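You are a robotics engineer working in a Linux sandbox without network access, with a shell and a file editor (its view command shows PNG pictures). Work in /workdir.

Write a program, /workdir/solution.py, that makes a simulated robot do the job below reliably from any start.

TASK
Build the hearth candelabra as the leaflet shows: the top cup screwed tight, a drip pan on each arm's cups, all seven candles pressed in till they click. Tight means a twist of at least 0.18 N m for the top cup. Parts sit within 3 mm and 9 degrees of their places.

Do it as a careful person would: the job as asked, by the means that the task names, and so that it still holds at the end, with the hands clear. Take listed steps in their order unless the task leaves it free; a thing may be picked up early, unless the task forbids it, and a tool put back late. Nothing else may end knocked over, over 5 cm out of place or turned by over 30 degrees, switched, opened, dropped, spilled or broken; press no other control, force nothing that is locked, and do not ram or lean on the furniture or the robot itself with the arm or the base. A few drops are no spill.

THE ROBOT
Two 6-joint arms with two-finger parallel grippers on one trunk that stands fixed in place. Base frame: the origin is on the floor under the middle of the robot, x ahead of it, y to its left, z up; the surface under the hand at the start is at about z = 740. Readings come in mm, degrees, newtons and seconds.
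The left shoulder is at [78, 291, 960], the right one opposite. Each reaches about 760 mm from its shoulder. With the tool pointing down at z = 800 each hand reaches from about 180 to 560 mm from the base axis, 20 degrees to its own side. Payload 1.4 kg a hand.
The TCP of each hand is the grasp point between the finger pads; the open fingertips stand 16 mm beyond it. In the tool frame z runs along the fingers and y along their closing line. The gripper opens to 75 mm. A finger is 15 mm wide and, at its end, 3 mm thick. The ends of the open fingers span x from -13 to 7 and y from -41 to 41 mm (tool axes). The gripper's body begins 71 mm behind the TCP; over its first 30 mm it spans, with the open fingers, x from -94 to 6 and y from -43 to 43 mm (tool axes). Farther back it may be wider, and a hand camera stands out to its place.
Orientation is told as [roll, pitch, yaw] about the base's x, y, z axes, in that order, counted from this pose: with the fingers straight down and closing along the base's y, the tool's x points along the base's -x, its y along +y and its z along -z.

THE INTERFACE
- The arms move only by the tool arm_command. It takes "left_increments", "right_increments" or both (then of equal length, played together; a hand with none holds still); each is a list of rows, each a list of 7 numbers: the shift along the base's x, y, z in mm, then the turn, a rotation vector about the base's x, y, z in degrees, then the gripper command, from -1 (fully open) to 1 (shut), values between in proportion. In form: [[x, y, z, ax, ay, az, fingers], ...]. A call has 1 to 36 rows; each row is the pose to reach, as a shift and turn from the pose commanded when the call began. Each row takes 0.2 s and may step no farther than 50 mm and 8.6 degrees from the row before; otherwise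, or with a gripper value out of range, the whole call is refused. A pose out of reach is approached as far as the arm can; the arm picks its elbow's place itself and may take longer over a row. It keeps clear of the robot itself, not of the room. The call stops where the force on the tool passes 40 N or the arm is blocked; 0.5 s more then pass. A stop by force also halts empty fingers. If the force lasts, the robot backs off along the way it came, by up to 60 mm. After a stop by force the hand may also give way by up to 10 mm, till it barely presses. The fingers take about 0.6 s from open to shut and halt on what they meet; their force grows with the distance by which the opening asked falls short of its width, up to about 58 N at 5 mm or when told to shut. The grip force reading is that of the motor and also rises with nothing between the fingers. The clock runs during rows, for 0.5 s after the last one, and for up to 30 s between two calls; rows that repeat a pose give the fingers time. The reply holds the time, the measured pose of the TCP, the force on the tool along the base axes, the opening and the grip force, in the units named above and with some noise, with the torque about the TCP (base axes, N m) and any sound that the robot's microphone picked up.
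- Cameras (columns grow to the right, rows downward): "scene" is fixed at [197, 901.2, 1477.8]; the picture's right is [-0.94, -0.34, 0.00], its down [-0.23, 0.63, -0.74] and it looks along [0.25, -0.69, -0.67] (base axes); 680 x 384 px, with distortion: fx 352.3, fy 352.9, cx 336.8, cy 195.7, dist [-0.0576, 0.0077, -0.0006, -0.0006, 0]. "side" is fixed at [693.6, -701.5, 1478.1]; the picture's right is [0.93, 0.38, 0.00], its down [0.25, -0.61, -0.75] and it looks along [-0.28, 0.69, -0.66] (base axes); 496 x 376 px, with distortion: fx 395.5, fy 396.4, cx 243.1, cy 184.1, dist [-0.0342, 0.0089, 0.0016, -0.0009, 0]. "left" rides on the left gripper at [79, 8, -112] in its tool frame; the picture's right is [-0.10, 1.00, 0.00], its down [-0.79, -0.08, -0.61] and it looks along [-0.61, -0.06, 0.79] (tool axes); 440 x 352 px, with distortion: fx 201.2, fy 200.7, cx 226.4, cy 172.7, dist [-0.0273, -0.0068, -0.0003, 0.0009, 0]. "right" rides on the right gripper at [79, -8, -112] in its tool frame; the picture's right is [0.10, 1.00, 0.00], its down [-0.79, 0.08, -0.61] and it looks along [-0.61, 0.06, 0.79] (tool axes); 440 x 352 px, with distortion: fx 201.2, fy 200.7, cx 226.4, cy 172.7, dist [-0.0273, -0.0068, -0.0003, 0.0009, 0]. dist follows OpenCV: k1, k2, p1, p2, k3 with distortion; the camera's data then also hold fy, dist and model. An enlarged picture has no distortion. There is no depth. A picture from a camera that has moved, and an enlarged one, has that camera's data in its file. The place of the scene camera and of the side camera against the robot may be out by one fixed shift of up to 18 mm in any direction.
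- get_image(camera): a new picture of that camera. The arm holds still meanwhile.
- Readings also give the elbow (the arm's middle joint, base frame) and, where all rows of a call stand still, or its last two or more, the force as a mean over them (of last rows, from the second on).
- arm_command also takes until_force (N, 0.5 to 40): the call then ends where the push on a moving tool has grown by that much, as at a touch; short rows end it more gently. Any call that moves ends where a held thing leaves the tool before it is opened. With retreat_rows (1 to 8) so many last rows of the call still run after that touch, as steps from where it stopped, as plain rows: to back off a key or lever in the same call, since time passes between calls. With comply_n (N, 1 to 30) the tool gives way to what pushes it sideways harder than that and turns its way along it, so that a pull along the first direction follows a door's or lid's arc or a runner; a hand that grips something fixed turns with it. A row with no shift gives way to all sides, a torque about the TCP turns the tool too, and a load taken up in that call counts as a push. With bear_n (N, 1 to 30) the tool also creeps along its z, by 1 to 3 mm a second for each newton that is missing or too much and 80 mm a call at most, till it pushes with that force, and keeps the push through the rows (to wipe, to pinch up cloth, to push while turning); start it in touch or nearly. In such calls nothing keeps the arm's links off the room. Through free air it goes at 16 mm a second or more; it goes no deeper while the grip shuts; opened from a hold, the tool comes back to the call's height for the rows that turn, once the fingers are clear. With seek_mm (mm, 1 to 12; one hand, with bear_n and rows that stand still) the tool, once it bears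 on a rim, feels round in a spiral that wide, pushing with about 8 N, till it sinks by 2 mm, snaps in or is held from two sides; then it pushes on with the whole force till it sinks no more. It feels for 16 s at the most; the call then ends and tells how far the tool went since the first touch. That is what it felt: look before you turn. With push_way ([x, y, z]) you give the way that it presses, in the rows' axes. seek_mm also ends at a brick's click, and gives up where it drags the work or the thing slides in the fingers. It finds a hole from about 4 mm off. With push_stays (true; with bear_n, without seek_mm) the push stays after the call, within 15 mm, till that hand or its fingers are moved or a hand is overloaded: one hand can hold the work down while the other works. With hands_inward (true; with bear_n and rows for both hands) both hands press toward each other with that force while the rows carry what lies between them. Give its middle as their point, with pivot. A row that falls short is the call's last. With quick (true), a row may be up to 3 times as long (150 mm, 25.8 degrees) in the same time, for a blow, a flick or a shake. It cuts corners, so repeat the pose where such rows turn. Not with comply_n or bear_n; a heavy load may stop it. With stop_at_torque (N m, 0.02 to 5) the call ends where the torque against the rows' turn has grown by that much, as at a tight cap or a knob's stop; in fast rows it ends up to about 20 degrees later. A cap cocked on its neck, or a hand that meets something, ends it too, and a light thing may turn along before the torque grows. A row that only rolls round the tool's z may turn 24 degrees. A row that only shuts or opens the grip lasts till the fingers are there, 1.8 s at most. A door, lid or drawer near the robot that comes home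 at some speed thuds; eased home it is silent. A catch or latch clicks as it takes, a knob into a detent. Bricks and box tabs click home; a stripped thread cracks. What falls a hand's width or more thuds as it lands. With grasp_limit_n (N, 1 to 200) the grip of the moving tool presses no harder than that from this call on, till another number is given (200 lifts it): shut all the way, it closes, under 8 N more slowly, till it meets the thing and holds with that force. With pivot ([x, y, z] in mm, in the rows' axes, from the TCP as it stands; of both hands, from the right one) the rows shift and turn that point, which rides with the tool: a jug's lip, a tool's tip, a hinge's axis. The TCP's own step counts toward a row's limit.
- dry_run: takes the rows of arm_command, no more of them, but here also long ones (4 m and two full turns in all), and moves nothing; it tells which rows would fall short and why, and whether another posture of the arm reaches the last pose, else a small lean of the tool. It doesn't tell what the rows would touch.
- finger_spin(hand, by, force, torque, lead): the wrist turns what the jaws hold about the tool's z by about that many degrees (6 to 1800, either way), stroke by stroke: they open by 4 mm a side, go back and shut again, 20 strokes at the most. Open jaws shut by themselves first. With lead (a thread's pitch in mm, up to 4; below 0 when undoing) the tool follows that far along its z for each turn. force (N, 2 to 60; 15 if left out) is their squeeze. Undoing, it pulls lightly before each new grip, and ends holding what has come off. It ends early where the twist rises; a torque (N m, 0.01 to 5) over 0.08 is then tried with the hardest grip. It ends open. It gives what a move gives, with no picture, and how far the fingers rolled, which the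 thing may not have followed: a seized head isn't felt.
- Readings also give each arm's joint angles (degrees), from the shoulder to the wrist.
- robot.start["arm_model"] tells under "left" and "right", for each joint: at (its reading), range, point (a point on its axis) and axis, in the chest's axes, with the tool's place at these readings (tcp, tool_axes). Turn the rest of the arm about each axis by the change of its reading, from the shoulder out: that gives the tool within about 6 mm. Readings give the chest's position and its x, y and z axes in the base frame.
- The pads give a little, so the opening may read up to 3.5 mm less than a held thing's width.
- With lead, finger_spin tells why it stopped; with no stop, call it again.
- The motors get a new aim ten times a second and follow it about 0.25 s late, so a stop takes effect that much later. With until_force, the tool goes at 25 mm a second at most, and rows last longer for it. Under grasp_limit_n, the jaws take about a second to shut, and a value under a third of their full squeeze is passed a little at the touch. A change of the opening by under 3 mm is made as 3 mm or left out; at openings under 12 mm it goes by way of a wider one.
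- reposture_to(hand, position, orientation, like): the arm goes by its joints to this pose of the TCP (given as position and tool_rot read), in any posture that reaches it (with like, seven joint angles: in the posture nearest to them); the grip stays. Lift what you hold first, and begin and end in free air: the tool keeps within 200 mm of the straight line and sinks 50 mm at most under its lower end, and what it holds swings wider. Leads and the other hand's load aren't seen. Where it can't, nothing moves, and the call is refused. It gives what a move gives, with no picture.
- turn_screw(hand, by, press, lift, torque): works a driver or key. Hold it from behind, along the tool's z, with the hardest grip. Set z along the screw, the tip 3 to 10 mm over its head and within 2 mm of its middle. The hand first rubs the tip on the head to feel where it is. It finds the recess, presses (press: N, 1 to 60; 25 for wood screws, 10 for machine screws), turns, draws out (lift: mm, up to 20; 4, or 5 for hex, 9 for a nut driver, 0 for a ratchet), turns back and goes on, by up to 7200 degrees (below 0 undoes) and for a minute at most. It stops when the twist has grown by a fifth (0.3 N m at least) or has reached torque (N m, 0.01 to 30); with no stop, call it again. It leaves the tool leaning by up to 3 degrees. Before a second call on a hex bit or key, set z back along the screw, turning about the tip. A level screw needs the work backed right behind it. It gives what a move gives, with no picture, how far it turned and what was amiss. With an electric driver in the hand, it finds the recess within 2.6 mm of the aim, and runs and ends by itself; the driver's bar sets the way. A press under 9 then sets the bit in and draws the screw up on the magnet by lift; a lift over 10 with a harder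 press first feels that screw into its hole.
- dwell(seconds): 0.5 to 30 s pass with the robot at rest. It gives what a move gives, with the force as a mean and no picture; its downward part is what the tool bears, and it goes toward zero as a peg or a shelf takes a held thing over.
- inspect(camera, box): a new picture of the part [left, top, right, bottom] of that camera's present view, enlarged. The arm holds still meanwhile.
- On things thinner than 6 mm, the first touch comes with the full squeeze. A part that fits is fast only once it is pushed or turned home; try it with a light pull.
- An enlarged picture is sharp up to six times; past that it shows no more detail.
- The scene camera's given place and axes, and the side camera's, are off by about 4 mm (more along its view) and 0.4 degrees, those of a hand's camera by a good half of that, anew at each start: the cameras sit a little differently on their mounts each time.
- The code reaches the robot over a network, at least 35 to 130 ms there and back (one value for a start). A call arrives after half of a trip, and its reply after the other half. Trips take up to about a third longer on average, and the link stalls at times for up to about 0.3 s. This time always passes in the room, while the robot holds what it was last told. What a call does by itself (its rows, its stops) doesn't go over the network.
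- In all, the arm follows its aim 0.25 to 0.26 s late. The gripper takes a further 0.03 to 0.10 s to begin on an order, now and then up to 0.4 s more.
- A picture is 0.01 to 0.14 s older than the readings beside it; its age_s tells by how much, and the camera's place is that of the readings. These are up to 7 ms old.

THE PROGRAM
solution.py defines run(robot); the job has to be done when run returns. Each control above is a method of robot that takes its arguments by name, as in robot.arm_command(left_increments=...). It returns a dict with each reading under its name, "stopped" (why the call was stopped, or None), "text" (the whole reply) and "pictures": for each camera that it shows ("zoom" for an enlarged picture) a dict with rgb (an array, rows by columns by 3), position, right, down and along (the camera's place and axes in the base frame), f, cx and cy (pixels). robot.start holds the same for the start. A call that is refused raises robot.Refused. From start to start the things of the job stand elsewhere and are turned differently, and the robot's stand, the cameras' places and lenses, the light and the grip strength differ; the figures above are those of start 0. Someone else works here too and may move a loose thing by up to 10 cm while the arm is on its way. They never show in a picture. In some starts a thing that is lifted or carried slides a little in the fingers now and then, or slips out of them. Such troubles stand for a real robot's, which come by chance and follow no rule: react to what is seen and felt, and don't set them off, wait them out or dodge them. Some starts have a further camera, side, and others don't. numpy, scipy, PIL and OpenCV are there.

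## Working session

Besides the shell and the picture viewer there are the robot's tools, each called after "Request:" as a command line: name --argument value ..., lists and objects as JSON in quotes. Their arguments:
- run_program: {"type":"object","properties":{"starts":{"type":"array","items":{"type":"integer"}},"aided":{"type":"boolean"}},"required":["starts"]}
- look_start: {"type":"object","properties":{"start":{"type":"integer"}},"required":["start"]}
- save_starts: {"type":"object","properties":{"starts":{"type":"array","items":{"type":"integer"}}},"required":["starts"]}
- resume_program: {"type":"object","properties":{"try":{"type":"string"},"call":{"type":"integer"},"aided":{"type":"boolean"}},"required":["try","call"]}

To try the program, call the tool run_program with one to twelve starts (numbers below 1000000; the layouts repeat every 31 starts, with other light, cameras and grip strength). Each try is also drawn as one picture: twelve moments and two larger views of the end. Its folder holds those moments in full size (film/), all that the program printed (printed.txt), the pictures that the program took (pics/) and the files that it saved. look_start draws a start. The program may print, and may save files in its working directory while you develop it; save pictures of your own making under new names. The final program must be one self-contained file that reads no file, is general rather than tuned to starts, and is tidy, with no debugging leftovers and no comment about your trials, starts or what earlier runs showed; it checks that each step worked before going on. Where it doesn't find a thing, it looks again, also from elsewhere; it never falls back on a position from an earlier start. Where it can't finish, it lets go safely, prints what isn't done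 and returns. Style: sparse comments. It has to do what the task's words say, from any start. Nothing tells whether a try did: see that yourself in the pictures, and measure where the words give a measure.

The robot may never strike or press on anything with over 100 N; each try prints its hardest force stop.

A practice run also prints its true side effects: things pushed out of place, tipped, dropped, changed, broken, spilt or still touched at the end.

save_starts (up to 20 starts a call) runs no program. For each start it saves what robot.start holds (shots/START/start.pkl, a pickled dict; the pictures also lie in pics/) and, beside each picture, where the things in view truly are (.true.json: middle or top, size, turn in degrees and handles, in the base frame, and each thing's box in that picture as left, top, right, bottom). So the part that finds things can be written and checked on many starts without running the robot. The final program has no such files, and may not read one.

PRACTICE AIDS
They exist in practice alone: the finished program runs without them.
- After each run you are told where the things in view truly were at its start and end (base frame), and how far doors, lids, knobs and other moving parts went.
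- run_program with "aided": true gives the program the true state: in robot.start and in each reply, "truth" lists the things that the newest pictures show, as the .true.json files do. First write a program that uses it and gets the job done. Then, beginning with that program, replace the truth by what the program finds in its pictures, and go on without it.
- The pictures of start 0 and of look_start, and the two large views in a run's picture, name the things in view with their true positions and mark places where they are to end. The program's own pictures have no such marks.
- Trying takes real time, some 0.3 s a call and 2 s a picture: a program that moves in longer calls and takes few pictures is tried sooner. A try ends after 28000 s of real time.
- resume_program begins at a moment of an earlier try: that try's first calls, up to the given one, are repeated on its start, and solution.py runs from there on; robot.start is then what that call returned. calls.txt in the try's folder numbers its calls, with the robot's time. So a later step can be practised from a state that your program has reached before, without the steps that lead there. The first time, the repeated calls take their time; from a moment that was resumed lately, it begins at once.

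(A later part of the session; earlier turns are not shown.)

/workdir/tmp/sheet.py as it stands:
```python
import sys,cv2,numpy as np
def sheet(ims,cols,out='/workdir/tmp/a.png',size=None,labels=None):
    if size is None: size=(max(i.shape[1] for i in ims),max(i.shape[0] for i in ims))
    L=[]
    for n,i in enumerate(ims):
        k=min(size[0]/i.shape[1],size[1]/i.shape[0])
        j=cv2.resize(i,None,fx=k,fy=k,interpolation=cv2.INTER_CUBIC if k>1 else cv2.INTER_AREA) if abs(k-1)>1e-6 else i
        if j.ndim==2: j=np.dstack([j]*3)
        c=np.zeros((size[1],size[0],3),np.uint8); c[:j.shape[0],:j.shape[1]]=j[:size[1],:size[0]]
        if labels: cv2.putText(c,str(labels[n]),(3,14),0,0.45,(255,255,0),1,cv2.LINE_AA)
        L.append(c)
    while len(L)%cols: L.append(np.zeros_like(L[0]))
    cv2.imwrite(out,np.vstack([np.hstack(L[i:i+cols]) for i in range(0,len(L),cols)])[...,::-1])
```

```bash
cd /workdir && cat src/a_geom.py src/b_shapes.py src/c_vision.py
```

```text
import itertools
import math

import cv2
import numpy as np
from scipy import ndimage
from scipy.optimize import least_squares
from scipy.spatial.transform import Rotation

UP = np.array([0.0, 0.0, 1.0])
TOOL_DOWN = np.diag([-1.0, 1.0, -1.0])
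SIDE = {"left": 1.0, "right": -1.0}


def vec(*values):
    return np.array(values, float)


def unit(v):
    return v / (np.linalg.norm(v) + 1e-12)


def wrap(angle, period=360.0):
    return (angle + period / 2) % period - period / 2


def turn(rotvec):
    """Rotation matrix of a rotation vector in degrees."""
    return cv2.Rodrigues(np.radians(np.asarray(rotvec, float)))[0]


def rotvec_of(R):
    return np.degrees(Rotation.from_matrix(R).as_rotvec())


def about(axis, angle):
    c, s = math.cos(math.radians(angle)), math.sin(math.radians(angle))
    if axis == "x":
        return np.array([[1, 0, 0], [0, c, -s], [0, s, c]])
    if axis == "y":
        return np.array([[c, 0, s], [0, 1, 0], [-s, 0, c]])
    return np.array([[c, -s, 0], [s, c, 0], [0, 0, 1]])


def heading(angle):
    return vec(math.cos(math.radians(angle)), math.sin(math.radians(angle)), 0)


def bearing(v):
    return math.degrees(math.atan2(v[1], v[0]))


def align(a, b):
    """The smallest rotation that takes direction a to direction b."""
    axis = np.cross(a, b)
    return turn(unit(axis) * math.degrees(math.atan2(np.linalg.norm(axis), a @ b)))


def pose(p, R=np.eye(3)):
    T = np.eye(4)
    T[:3, :3], T[:3, 3] = R, p
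    return T


def inv(T):
    return pose(-T[:3, :3].T @ T[:3, 3], T[:3, :3].T)


def apply(T, points):
    return np.asarray(points) @ T[:3, :3].T + T[:3, 3]


def shifted(T, by):
    return pose(T[:3, 3] + by, T[:3, :3])


def tool_pose(p, yaw, lean):
    """Closing line level; the fingers lean towards the bearing `yaw`, with the camera behind them."""
    return pose(p, about("z", yaw) @ about("y", -lean) @ TOOL_DOWN)


# ---------------------------------------------------------------- arm kinematics

JOINT_RANGE = np.array([[-148, 148], [-88, 118], [2, 175], [-88, 88], [-88, 88], [-118, 118]], float)
UPPER_ARM, FOREARM, FOREARM_RISE = 264.0, math.hypot(245, 60), math.degrees(math.atan2(60, 245))
WRIST_LINK, WRIST_TO_TCP = 74.0, vec(44.0, 0.0, 166.3)


def shoulder(side):
    return vec(60.0, 300.0 * SIDE[side], 960.0)


def links(side, q):
    """Origins and axes of the six joints, and the tool pose."""
    R1 = about("z", q[0])
    p2 = shoulder(side) + 20 * R1[:, 0]
    p3 = p2 + R1 @ about("y", q[1]) @ vec(0, 0, UPPER_ARM)
    p4 = p3 + R1 @ about("y", q[1] + q[2] - 90) @ vec(245, 0, 60)
    R4 = R1 @ about("y", q[1] + q[2] + q[3] - 180)
    p5 = p4 - WRIST_LINK * R4[:, 2]
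    R5 = R4 @ about("x", q[4])
    R = R5 @ about("z", q[5]) @ TOOL_DOWN
    origins = np.array([shoulder(side), p2, p3, p4, p5, p5])
    axes = np.array([UP, R1[:, 1], R1[:, 1], R1[:, 1], R4[:, 0], R5[:, 2]])
    return origins, axes, pose(p5 + R @ WRIST_TO_TCP, R)


def joints_for(side, T):
    """Joint angles that give the tool pose, or None where it is out of reach."""
    wrist = T[:3, 3] - T[:3, :3] @ WRIST_TO_TCP - shoulder(side)
    az = bearing(wrist)
    M = about("z", -az) @ T[:3, :3] @ TOOL_DOWN
    pitch = math.degrees(math.atan2(M[0, 2], M[2, 2]))
    swing = -math.degrees(math.asin(max(-1.0, min(1.0, M[1, 2]))))
    roll = math.degrees(math.atan2(M[1, 0], M[1, 1]))
    r = math.hypot(wrist[0], wrist[1]) - 20 + WRIST_LINK * math.sin(math.radians(pitch))
    z = wrist[2] + WRIST_LINK * math.cos(math.radians(pitch))
    d = math.hypot(r, z)
    if not 60 < d < UPPER_ARM + FOREARM - 0.5:
        return None
    inner = math.degrees(math.acos((UPPER_ARM ** 2 + d * d - FOREARM ** 2) / (2 * UPPER_ARM * d)))
    elbow = math.degrees(math.acos((UPPER_ARM ** 2 + FOREARM ** 2 - d * d) / (2 * UPPER_ARM * FOREARM)))
    q2 = math.degrees(math.atan2(r, z)) - inner
    q3 = 180 - elbow + FOREARM_RISE
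    return vec(az, q2, q3, pitch + 180 - q2 - q3, swing, roll)


def joint_margin(q):
    """Degrees left to the nearest joint stop or to the stretched elbow."""
    if q is None:
        return -90.0
    return min((q - JOINT_RANGE[:, 0]).min(), (JOINT_RANGE[:, 1] - q).min(), q[2] - FOREARM_RISE - 12)
# ---------------------------------------------------------------- shapes of the parts

HEX_NORMALS = np.array([heading(a)[:2] for a in (0, 60, 120)])


class Turned:
    """A solid given by its (radius, height) outline; round, or hexagonal with the radius taken to a flat."""

    def __init__(self, outline, x=0.0, hexagon=False, brass=False, plain=()):
        self.outline = np.array(outline, float)
        self.x, self.hexagon, self.brass, self.plain = x, hexagon, brass, plain
        self.top, self.bottom = self.outline[:, 1].max(), self.outline[:, 1].min()
        self.radius = self.outline[:, 0].max() * (1.155 if hexagon else 1.0)
        self.mask = np.zeros((int((self.top - self.bottom) * 10) + 9, int(self.radius * 10) + 9), np.uint8)
        corners = np.round((self.outline - [0, self.bottom]) * 10 + [0, 4]).astype(np.int32)
        cv2.fillPoly(self.mask, [corners], 1)
        self.mask = cv2.erode(self.mask, np.ones((5, 5), np.uint8)) > 0

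    def contains(self, p):
        xy = p[..., :2] - [self.x, 0]
        r = np.abs(xy @ HEX_NORMALS.T).max(-1) if self.hexagon else np.hypot(xy[..., 0], xy[..., 1])
        rows = np.clip((p[..., 2] - self.bottom) * 10 + 4.5, 0, self.mask.shape[0] - 1).astype(int)
        return self.mask[rows, np.minimum(r * 10 + 0.5, self.mask.shape[1] - 1).astype(int)]

    def bounds(self):
        return vec(self.x - self.radius, -self.radius, self.bottom), vec(self.x + self.radius, self.radius, self.top)

    def ring(self, r, z, n):
        a = np.radians(30 + 60 * np.arange(6)) if self.hexagon else np.arange(n) * 2 * np.pi / n
        r = r * (1.1547 if self.hexagon else 1.0)
        return np.c_[self.x + r * np.cos(a), r * np.sin(a), np.full(len(a), z)]

    def edges(self, eye, step):
        """Points and tangents of the creases and of the outline as seen from `eye`."""
        out = []
        view = eye - [self.x, 0, 0]
        for i, (r, z) in enumerate(self.outline):
            r1, z1 = self.outline[(i + 1) % len(self.outline)]
            if r > 0 and i not in self.plain:
                ring = self.ring(r, z, max(12, int(6.3 * r / step)))
                if self.hexagon:
                    out += [segment(a, b, step) for a, b in zip(ring, np.roll(ring, 1, 0))]
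                else:
                    out.append(np.c_[ring, -ring[:, 1] / r, (ring[:, 0] - self.x) / r, 0 * ring[:, 0]])
            if min(r, r1) <= 0 or z1 - z < 2.5:
                continue
            if self.hexagon:
                out += [segment(a, b, step) for a, b in zip(self.ring(r, z, 6), self.ring(r1, z1, 6))]
                continue
            c = (r + (r1 - r) / (z1 - z) * (view[2] - z)) / max(math.hypot(view[0], view[1]), 1e-6)
            if abs(c) < 1:
                for sign in (-1, 1):
                    d = heading(bearing(view) + sign * math.degrees(math.acos(c)))
                    out.append(segment(d * r + [self.x, 0, z], d * r1 + [self.x, 0, z1], step))
        return out

    def hulls(self):
        """Convex pieces that together cover the solid."""
        pairs = zip(self.outline, np.roll(self.outline, -1, 0))
        return [np.r_[self.ring(*a, 24), self.ring(*b, 24)] for a, b in pairs if b[1] > a[1]]


class Bar:
    """A box along x; only its long edges are sharp."""

    brass = False

    def __init__(self, x0, x1, half_width, z0, z1):
        self.low, self.high = vec(x0, -half_width, z0), vec(x1, half_width, z1)

    def contains(self, p):
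        return ((p > self.low + 0.2) & (p < self.high - 0.2)).all(-1)

    def bounds(self):
        return self.low, self.high

    def edges(self, eye, step):
        (x0, y0, z0), (x1, y1, z1) = self.low, self.high
        return [segment(vec(x0, y, z), vec(x1, y, z), step) for y in (y0, y1) for z in (z0, z1)]

    def hulls(self):
        return [np.array(list(itertools.product(*zip(self.low, self.high))))]


def segment(a, b, step):
    n = max(2, int(np.linalg.norm(b - a) / step))
    t = (np.arange(n)[:, None] + 0.5) / n
    return np.c_[a + t * (b - a), np.tile(unit(b - a), (n, 1))]


def raised(solids, dz):
    return [Turned(s.outline + [0, dz], s.x, s.hexagon, s.brass, s.plain) for s in solids]


def hidden(points, eye, solids, T=np.eye(4)):
    """Which of the points are behind the solids (at pose T) when seen from `eye`."""
    to_local = inv(T)
    points, eye = apply(to_local, points), apply(to_local, eye)
    rays = eye - points
    length = np.linalg.norm(rays, axis=1)
    rays = rays / length[:, None]
    out = np.zeros(len(points), bool)
    safe = np.where(np.abs(rays) < 1e-9, 1e-9, rays)
    for solid in solids:
        low, high = solid.bounds()
        a, b = (low - points) / safe, (high - points) / safe
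        enter = np.maximum(np.minimum(a, b).max(1), 0.3)
        leave = np.minimum(np.maximum(a, b).min(1), length)
        k = np.flatnonzero((leave > enter) & ~out)
        if len(k):
            t = enter[k, None] + (leave - enter)[k, None] * np.linspace(0, 1, 40) ** 1.6
            out[k] = solid.contains(points[k, None] + t[..., None] * rays[k, None]).any(1)
    return out
# ---------------------------------------------------------------- pictures and model fitting

class Picture:
    """An undistorted picture with the camera pose `T` (x right, y down, z along the view)."""

    def __init__(self, data):
        self.f, self.centre = float(data["f"]), vec(data["cx"], data["cy"])
        self.rgb = np.asarray(data["rgb"])
        self.size = vec(self.rgb.shape[1], self.rgb.shape[0])
        if data.get("dist") is not None:
            K = np.array([[self.f, 0, self.centre[0]], [0, data.get("fy", self.f), self.centre[1]], [0, 0, 1]])
            square = np.array([[self.f, 0, self.centre[0]], [0, self.f, self.centre[1]], [0, 0, 1]])
            self.rgb = cv2.undistort(self.rgb, K, np.array(data["dist"], float), None, square)
        u, _, vt = np.linalg.svd(np.array([data["right"], data["down"], data["along"]], float).T)
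        self.T = self.read = pose(data["position"], u @ vt)
        self.image = self.rgb.astype(np.float32)
        self.level = cv2.GaussianBlur(self.image.mean(2), (0, 0), 4) + 25

    @property
    def eye(self):
        return self.T[:3, 3]

    def project(self, points):
        p = (np.asarray(points) - self.eye) @ self.T[:3, :3]
        return self.centre + self.f * p[..., :2] / np.maximum(p[..., 2:], 1.0)

    def ray(self, pixel):
        p = (np.asarray(pixel, float) - self.centre) / self.f
        return np.concatenate([p, np.ones_like(p[..., :1])], -1) @ self.T[:3, :3].T

    def on_level(self, pixel, z):
        d = self.ray(pixel)
        return self.eye + d * (z - self.eye[2]) / np.minimum(d[..., 2:], -1e-3)

    def sees(self, points, margin=3.0):
        uv = self.project(points)
        ahead = (np.asarray(points) - self.eye) @ self.T[:3, 2] > 10
        return ahead & ((uv > margin) & (uv < self.size - 1 - margin)).all(-1)

    def scale(self, point):
        """Pixels per millimetre at a point."""
        return self.f / max((point - self.eye) @ self.T[:3, 2], 20.0)


def sample(image, uv):
    uv = uv.astype(np.float32)
    return cv2.remap(image, uv[..., 0], uv[..., 1], cv2.INTER_LINEAR, borderMode=cv2.BORDER_REPLICATE)


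def visible_edges(pic, solids, T, blockers=(), spacing=5.0):
    """Edge points and tangents, in the part's own frame, that the picture can show."""
    eye = apply(inv(T), pic.eye)
    centre = apply(T, np.mean([sum(s.bounds()) / 2 for s in solids], 0))
    step = spacing / pic.scale(centre)
    E = np.concatenate([e for s in solids for e in s.edges(eye, step)])
    E = E[pic.sees(apply(T, E[:, :3]))]
    E = E[~hidden(E[:, :3], eye, solids)]
    for other, where in blockers:
        E = E[~hidden(apply(T, E[:, :3]), pic.eye, other, where)]
    return E


def in_picture(pic, E, T):
    P = apply(T, E[:, :3])
    uv = pic.project(P)
    t = pic.project(P + 0.05 * E[:, 3:] @ T[:3, :3].T) - uv
    t /= np.linalg.norm(t, axis=1, keepdims=True) + 1e-12
    return P, uv, t[:, ::-1] * [1, -1]


def edge_offsets(pic, smooth, uv, normal, reach):
    """For each point, how far along its normal the nearest clear edge lies, and how clear it is."""
    s = np.arange(-math.ceil(reach) - 2, math.ceil(reach) + 2.1, 0.5)
    line = uv[:, None] + s[None, :, None] * normal[:, None]
    along = (normal[:, ::-1] * [1, -1])[:, None]
    profile = sum(sample(smooth, line + k * along) for k in (-2, 0, 2)) / 3
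    slope = np.linalg.norm(profile[:, 2:] - profile[:, :-2], axis=2) / sample(pic.level, uv[:, None])
    s = s[1:-1]
    peak = (slope[:, 1:-1] >= slope[:, :-2]) & (slope[:, 1:-1] > slope[:, 2:]) & (np.abs(s[1:-1]) <= reach)
    merit = peak * slope[:, 1:-1] / (slope[:, 1:-1] + 0.08) * np.exp(-(s[1:-1] / reach) ** 2)
    i, k = np.arange(len(uv)), merit.argmax(1) + 1
    a, b, c = slope[i, k - 1], slope[i, k], slope[i, k + 1]
    offset = s[k] + 0.25 * np.clip((c - a) / np.maximum(2 * b - a - c, 1e-9), -1, 1)
    return offset, (merit.max(1) > 0) * b * b / (b * b + 0.05 ** 2)


class Fit:
    """A fitted pose; `support` is the share of the expected edges that the picture shows."""

    def __init__(self, T, support=0.0, count=0, information=np.zeros((6, 6)), pivot=np.zeros(3)):
        self.T, self.support, self.count, self.information, self.pivot = T, support, count, information, pivot


def refine(pic, solids, T, blockers=(), tilt=3.0, spin=0.01, shift=10.0, reaches=(7, 5, 4, 3, 2, 2, 1.5), prior=None):
    """Moves a pose till the model's edges lie on the picture's; tilt, spin and shift say how free it is."""
    prior = T if prior is None else prior
    smooth = cv2.GaussianBlur(pic.image, (0, 0), 0.8)
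    stiffness = np.diag(1 / vec(shift, shift, shift, tilt, tilt, spin) ** 2)
    for n, reach in enumerate(reaches):
        if n in (0, 3):
            E = visible_edges(pic, solids, T, blockers)
            if len(E) < 20:
                return Fit(T)
        P, uv, normal = in_picture(pic, E, T)
        offset, clear = edge_offsets(pic, smooth, uv, normal, reach)
        pivot, R = P.mean(0), T[:3, :3]
        depth = (P - pic.eye) @ pic.T[:3, 2]
        pull = np.c_[normal * pic.f, -(normal * (uv - pic.centre)).sum(1)] / depth[:, None] @ pic.T[:3, :3].T
        J = np.c_[pull @ R, np.radians(np.cross(P - pivot, pull)) @ R]
        back = np.r_[(apply(prior @ inv(T), pivot) - pivot) @ R, rotvec_of(R.T @ prior[:3, :3])]
        step = np.zeros(6)
        for width in (reach, reach * 0.6, reach * 0.4):
            weight = clear / (1 + ((offset - J @ step) / width) ** 2) ** 2 / (reach * reach)
            information = J.T @ (J * weight[:, None])
            step = np.linalg.solve(information + stiffness, J.T @ (weight * offset) + stiffness @ back)
        D = turn(R @ step[3:])
        T = pose(pivot + R @ step[:3] + D @ (T[:3, 3] - pivot), D @ R)
    support = float((clear * (np.abs(offset - J @ step) < 1.0)).mean())
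    return Fit(T, support, len(E), information, apply(inv(T), pivot))


def edge_field(pic, shrink):
    """Edge direction (as a doubled angle) weighted by how clear the edge is."""
    image = cv2.resize(pic.image, None, fx=1 / shrink, fy=1 / shrink, interpolation=cv2.INTER_AREA)
    level = cv2.resize(pic.level, image.shape[1::-1], interpolation=cv2.INTER_AREA)[..., None]
    gx, gy = (cv2.Sobel(image, cv2.CV_32F, *d, ksize=3) / (8 * level) for d in ((1, 0), (0, 1)))
    field = np.dstack([(gx * gx - gy * gy).sum(2), 2 * (gx * gy).sum(2)])
    return cv2.GaussianBlur(field / (np.linalg.norm(field, axis=2, keepdims=True) + 0.05 ** 2), (0, 0), 0.7)


def search(pic, solids, guesses, reach, blockers=(), shrink=2):
    """Slides each guessed pose up to `reach` mm across the view; gives (score, pose), the best first."""
    field = edge_field(pic, shrink)
    found = []
    for T in guesses:
        E = visible_edges(pic, solids, T, blockers, 2.5 * shrink)
        if len(E) < 12:
            continue
        P, uv, n = in_picture(pic, E, T)
        middle = P.mean(0)
        span = int(min(reach * pic.scale(middle) / shrink, 150)) + 1
        at = np.round((uv + 0.5) / shrink - 0.5).astype(int)
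        low, high = at.min(0), at.max(0) + 1
        template = np.zeros((high[1] - low[1], high[0] - low[0], 2), np.float32)
        np.add.at(template, (at[:, 1] - low[1], at[:, 0] - low[0]), np.c_[n[:, 0] ** 2 - n[:, 1] ** 2, 2 * n.prod(1)])
        padded = np.pad(field, ((span + 2, span + 2), (span + 2, span + 2), (0, 0)))
        window = padded[low[1] + 2:high[1] + 2 * span + 2, low[0] + 2:high[0] + 2 * span + 2]
        _, score, _, where = cv2.minMaxLoc(cv2.matchTemplate(window, template, cv2.TM_CCORR))
        new = unit(pic.ray(pic.project(middle) + (vec(*where) - span) * shrink))
        moved = pic.eye + new * np.linalg.norm(middle - pic.eye) - middle
        found.append((score / (len(E) + 10), shifted(T, moved)))
    return sorted(found, key=lambda item: -item[0])


def along_view(pic, T, point, depths):
    d = unit(point - pic.eye)
    return [shifted(T, d * k) for k in depths]
```

```bash
cd /workdir && cat exp/e0_base.py tmp/dev.py tmp/truth.py tmp/models.py tmp/dims.py
```

```text
import pickle
np.set_printoptions(precision=2, suppress=True, linewidth=170)
class X:
    def __init__(s, robot):
        s.r=robot; s.last=robot.start; s.grip={'left':-1,'right':-1}; s.log=[]; s.n=0
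    def T(s,h):
        return pose(s.last[h+'_position'], Rotation.from_euler('xyz', s.last[h+'_tool_rot'], degrees=True).as_matrix()@TOOL_DOWN)
    def cmd(s,h,rows,**k):
        s.last=s.r.arm_command(**{h+'_increments':[[float(v) for v in r] for r in rows]},**k)
        return s.last
    def rel(s,h,d,w=(0,0,0),step=40,hold=0,**k):
        d=np.array(d,float);w=np.array(w,float)
        n=max(1,int(np.ceil(max(np.linalg.norm(d)/step,np.linalg.norm(w)/8))))
        return s.cmd(h,[[*(d*min(1,i/n)),*(w*min(1,i/n)),s.grip[h]] for i in range(1,n+1+hold)],**k)
    def go(s,h,T,it=1,**k):
        for _ in range(it):
            C=s.T(h); s.rel(h,T[:3,3]-C[:3,3],rotvec_of(T[:3,:3]@C[:3,:3].T),**k)
        C=s.T(h)
        return np.r_[T[:3,3]-C[:3,3],rotvec_of(T[:3,:3]@C[:3,:3].T)]
    def pic(s,cam,box=None,tag=''):
        r=s.r.get_image(camera=cam) if box is None else s.r.inspect(camera=cam,box=[float(b) for b in box])
        p=list(r['pictures'].values())[0]
        s.log.append(dict(tag=tag,cam=cam,box=box,pic=p,state={k:v for k,v in s.last.items() if k not in('pictures','text')}))
        return p
    def save(s):
        pickle.dump(s.log,open('log.pkl','wb'))
def proj(p,P):
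    d=np.array(P,float)-p['position']; z=d@p['along']
    return np.array([p['cx']+p['f']*(d@p['right'])/z,p['cy']+p['f']*(d@p['down'])/z])
class Y(X):
    def __init__(s,robot):
        X.__init__(s,robot); s.Tc={k:s.T(k) for k in SIDE}
    def send(s,h,Ts,hold=0,**k):
        Tc=s.Tc
        rows=[[*(T[:3,3]-Tc[h][:3,3]),*rotvec_of(T[:3,:3]@Tc[h][:3,:3].T),s.grip[h]] for T in list(Ts)+[Ts[-1]]*hold]
        s.cmd(h,rows,**k); Tc[h]=Ts[-1]
        if s.last['stopped']: print('STOP',s.last['stopped'])
    def to(s,h,T,hold=0,step=30,**k):
        Tc=s.Tc
        d=T[:3,3]-Tc[h][:3,3]; w=rotvec_of(T[:3,:3]@Tc[h][:3,:3].T); n=max(1,int(np.ceil(max(np.linalg.norm(d)/step,np.linalg.norm(w)/7))))
        s.send(h,[pose(Tc[h][:3,3]+d*i/n,turn(w*i/n)@Tc[h][:3,:3]) for i in range(1,n+1)],hold,**k)
    def q(s,h): return joints_for(h,s.T(h))
    def qc(s,h): return joints_for(h,s.Tc[h])
import sys,pickle,glob,os,time
sys.path.insert(0,'/workdir/tmp')
from sheet import sheet
def load(*files):
    g=sys._getframe(1).f_globals
    for f in files: exec(compile(open('/workdir/'+f).read(),f,'exec'),g)
    g['np'].set_printoptions(precision=2,suppress=True,linewidth=170)
    def draw(pic,items,k=1.5,blockers=()):
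        cv2=g['cv2'];np=g['np']
        im=cv2.resize(pic.rgb,None,fx=k,fy=k,interpolation=cv2.INTER_CUBIC)
        for n,(solids,T) in enumerate(items):
            E=g['visible_edges'](pic,solids,T,blockers,7/k)
            for u in pic.project(g['apply'](T,E[:,:3])):
                cv2.circle(im,tuple(int(round(v*16)) for v in (u+.5)*k-.5),12,[(255,0,0),(0,255,255),(255,0,255)][n%3],-1,cv2.LINE_AA,4)
        return im
    g['draw']=draw
def lastrun(start=None):
    return sorted(glob.glob('/workdir/runs/*'+(f'_start{start}' if start is not None else '')),key=os.path.getmtime)[-1]
def readpic(path):
    import json,cv2
    d=json.load(open(path.replace('.png','.json'))); d['rgb']=cv2.imread(path)[...,::-1].copy(); return d
import json,glob,pickle
def things(s):
    out={}
    for f in glob.glob(f'/workdir/shots/{s}/pics/*.true.json'):
        for t in json.load(open(f))['things']:
            out[(t['name'],tuple(t['centre']))]=t
    return list(out.values())
if __name__=='__main__':
  for s in range(31):
    T=things(s)
    d=pickle.load(open(f'/workdir/shots/{s}/start.pkl','rb'))
    g=lambda n:[t for t in T if t['name']==n]
    f=lambda n,y=False:' '.join('(%d,%d%s)'%(t['centre'][0],t['centre'][1],(',%d'%t['yaw']) if y else '') for t in g(n))
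    print(s,'z',g('candelabra foot')[0]['foot_top_z'],'F',f('candelabra foot',1),'L',f('long iron arm',1),'M',f('medium iron arm',1),'S',f('short iron arm',1),'cup',f('top cup',1),g('top cup')[0]['tilt'],'sl',f('brass sleeve'),[t['tilt'] for t in g('brass sleeve')])
    print('    pans',f('drip pan'),'cand',f('dinner candle',1))
    print('    ',set(t['name'] for t in T)-{'candelabra foot','long iron arm','medium iron arm','short iron arm','top cup','brass sleeve','drip pan','dinner candle'} or '',d['left_position'],d['right_position'],d['chest position'])
D0=dict(sl_c=0.7,sl_i=8.6,sl_h=28, 
 p_c=0.01,p_r1=24.4,p_r2=22.6,p_z2=6.5,p_r3=17,p_r4=15.4,p_z4=10,p_i=13.5,p_h=10,
 c_r=13,c_c=0.7,c_r1=11.3,c_i=10.3,c_z1=39,c_zb=22,f_z1=18,f_z0=15,c_h=40,f_r=18,
 h_o=13,h_i=7,h_z=14,b_w=6,b_z=12,
 t_c=0.7,t_z=17,t_z2=20,t_h=41,t_i=4.2,t_r=16,
 r_a=6.5,r_z0=148,r_z1=158,r_t=4.2,r_s=4,r_h=174,m_h=28,m_c=2,o_r=24,o_z=31,o_r1=11,o_z1=38,m_r=70,
 k_r=10,k_z=84,k_r1=3,k_z1=90)
def models(D):
    class d: pass
    d.__dict__ 
    for k,v in D.items(): setattr(d,k,v)
    M={}
    M['sleeve']=[Turned([(d.sl_i,0),(12.5-d.sl_c,0),(12.5,d.sl_c),(12.5,d.sl_h-d.sl_c),(12.5-d.sl_c,d.sl_h),(d.sl_i,d.sl_h)],brass=True)]
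    M['pan']=[Turned([(d.p_i,0),(26,0),(26,d.p_h),(d.p_r1,d.p_h),(d.p_r2,d.p_z2),(d.p_r3,d.p_z2),(d.p_r4,d.p_z4),(d.p_i,d.p_z4)],brass=True)]
    def socket(x): return [Turned([(0,d.f_z1),(d.c_r,d.f_z1),(d.c_r,d.c_h-d.c_c),(d.c_r-d.c_c,d.c_h),(d.c_r1,d.c_h),(d.c_i,d.c_z1),(d.c_i,d.c_zb),(0,d.c_zb)],x,brass=True),
        Turned([(0,d.f_z0),(d.f_r,d.f_z0),(d.f_r,d.f_z1),(0,d.f_z1)],x)]
    M['armcup']=socket(0)
    M['hub']=[Turned([(d.h_i,0),(d.h_o,0),(d.h_o,d.h_z),(d.h_i,d.h_z)],hexagon=True),Bar(d.h_o,60,d.b_w,0,d.b_z),Bar(-60,-d.h_o,d.b_w,0,d.b_z)]
    M['cup']=[Turned([(d.t_i,0),(d.t_r-d.t_c,0),(d.t_r,d.t_c),(d.t_r,d.t_z-d.t_c),(d.t_r-d.t_c,d.t_z),(d.c_r,d.t_z),(d.c_r,d.t_z2),(d.c_r,d.t_h-d.c_c),(d.c_r-d.c_c,d.t_h),(d.c_r1,d.t_h),(d.c_i,d.t_h-40+d.c_z1),(d.c_i,23),(0,23),(0,17),(d.t_i,17)],brass=True)]
    M['foot']=[Turned([(0,0),(d.m_r,0),(d.m_r,d.m_h-d.m_c),(d.m_r-d.m_c,d.m_h),(0,d.m_h)]),
       Turned([(0,d.m_h),(d.o_r,d.m_h),(d.o_r,d.o_z),(d.o_r1,d.o_z1),(0,d.o_z1)],brass=True),
       Turned([(0,d.o_z1),(d.r_a,d.o_z1),(d.r_a,d.r_z0),(d.r_t,d.r_z1),(0,d.r_z1)],hexagon=True),
       Turned([(0,d.r_z1),(d.r_s,d.r_z1),(d.r_s,d.r_h-1),(d.r_s-1,d.r_h),(0,d.r_h)])]
    M['candle']=[Turned([(0,0),(d.k_r,0),(d.k_r,d.k_z),(d.k_r1,d.k_z1),(0,d.k_z1)])]
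    return M
def calib(obs,D,keys,models,reaches=(5,4,3,3,2,2,1.5,1.5)):
    """obs: list of [pic,name,T,spin,(blockers)]"""
    D=dict(D)
    for reach in reaches:
        M=models(D); Mk=[models({**D,k:D[k]+1e-4}) for k in keys]
        H=np.eye(len(keys))*1.0; g=np.zeros(len(keys)); sup=[]
        for o in obs:
            pic,name,T,spin=o[:4]; bl=o[4] if len(o)>4 else ()
            f=refine(pic,M[name],T,bl,tilt=5,spin=spin,reaches=(reach,reach)); T=o[2]=f.T
            eye=apply(inv(T),pic.eye); step=4/pic.scale(T[:3,3])
            al=lambda m:np.concatenate([e for s in m[name] for e in s.edges(eye,step)])
            E=al(M); ok=pic.sees(apply(T,E[:,:3]))&~hidden(E[:,:3],eye,M[name])
            for a,b in bl: ok&=~hidden(apply(T,E[:,:3]),pic.eye,a,b)
            P,uv,n=in_picture(pic,E[ok],T); off,clear=edge_offsets(pic,cv2.GaussianBlur(pic.image,(0,0),.8),uv,n,reach)
            Jd=[]
            for m in Mk:
                e=al(m); Jd.append(((pic.project(apply(T,e[ok,:3]))-uv)*n).sum(1)/1e-4 if len(e)==len(E) else 0*off)
            Jd=np.array(Jd).T
            depth=(P-pic.eye)@pic.T[:3,2]; pull=np.c_[n*pic.f,-(n*(uv-pic.centre)).sum(1)]/depth[:,None]@pic.T[:3,:3].T
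            J=np.c_[pull@T[:3,:3],np.radians(np.cross(P-P.mean(0),pull))@T[:3,:3]]
            w=clear/(1+(off/(reach*.6))**2)**2
            A=J.T@(J*w[:,None])+np.diag(1/vec(10,10,10,5,5,spin)**2); B=J.T@(Jd*w[:,None]); K=np.linalg.solve(A,B)
            H+=Jd.T@(Jd*w[:,None])-B.T@K; g+=Jd.T@(w*off)-K.T@(J.T@(w*off)); sup.append(f.support)
        for k,v in zip(keys,np.linalg.solve(H,g)): D[k]+=1.3*v
    print(' '.join('%s=%.2f(%.2f)'%(k,D[k],s) for k,s in zip(keys,np.sqrt(np.diag(np.linalg.inv(H))))),np.array(sup))
    return D
```

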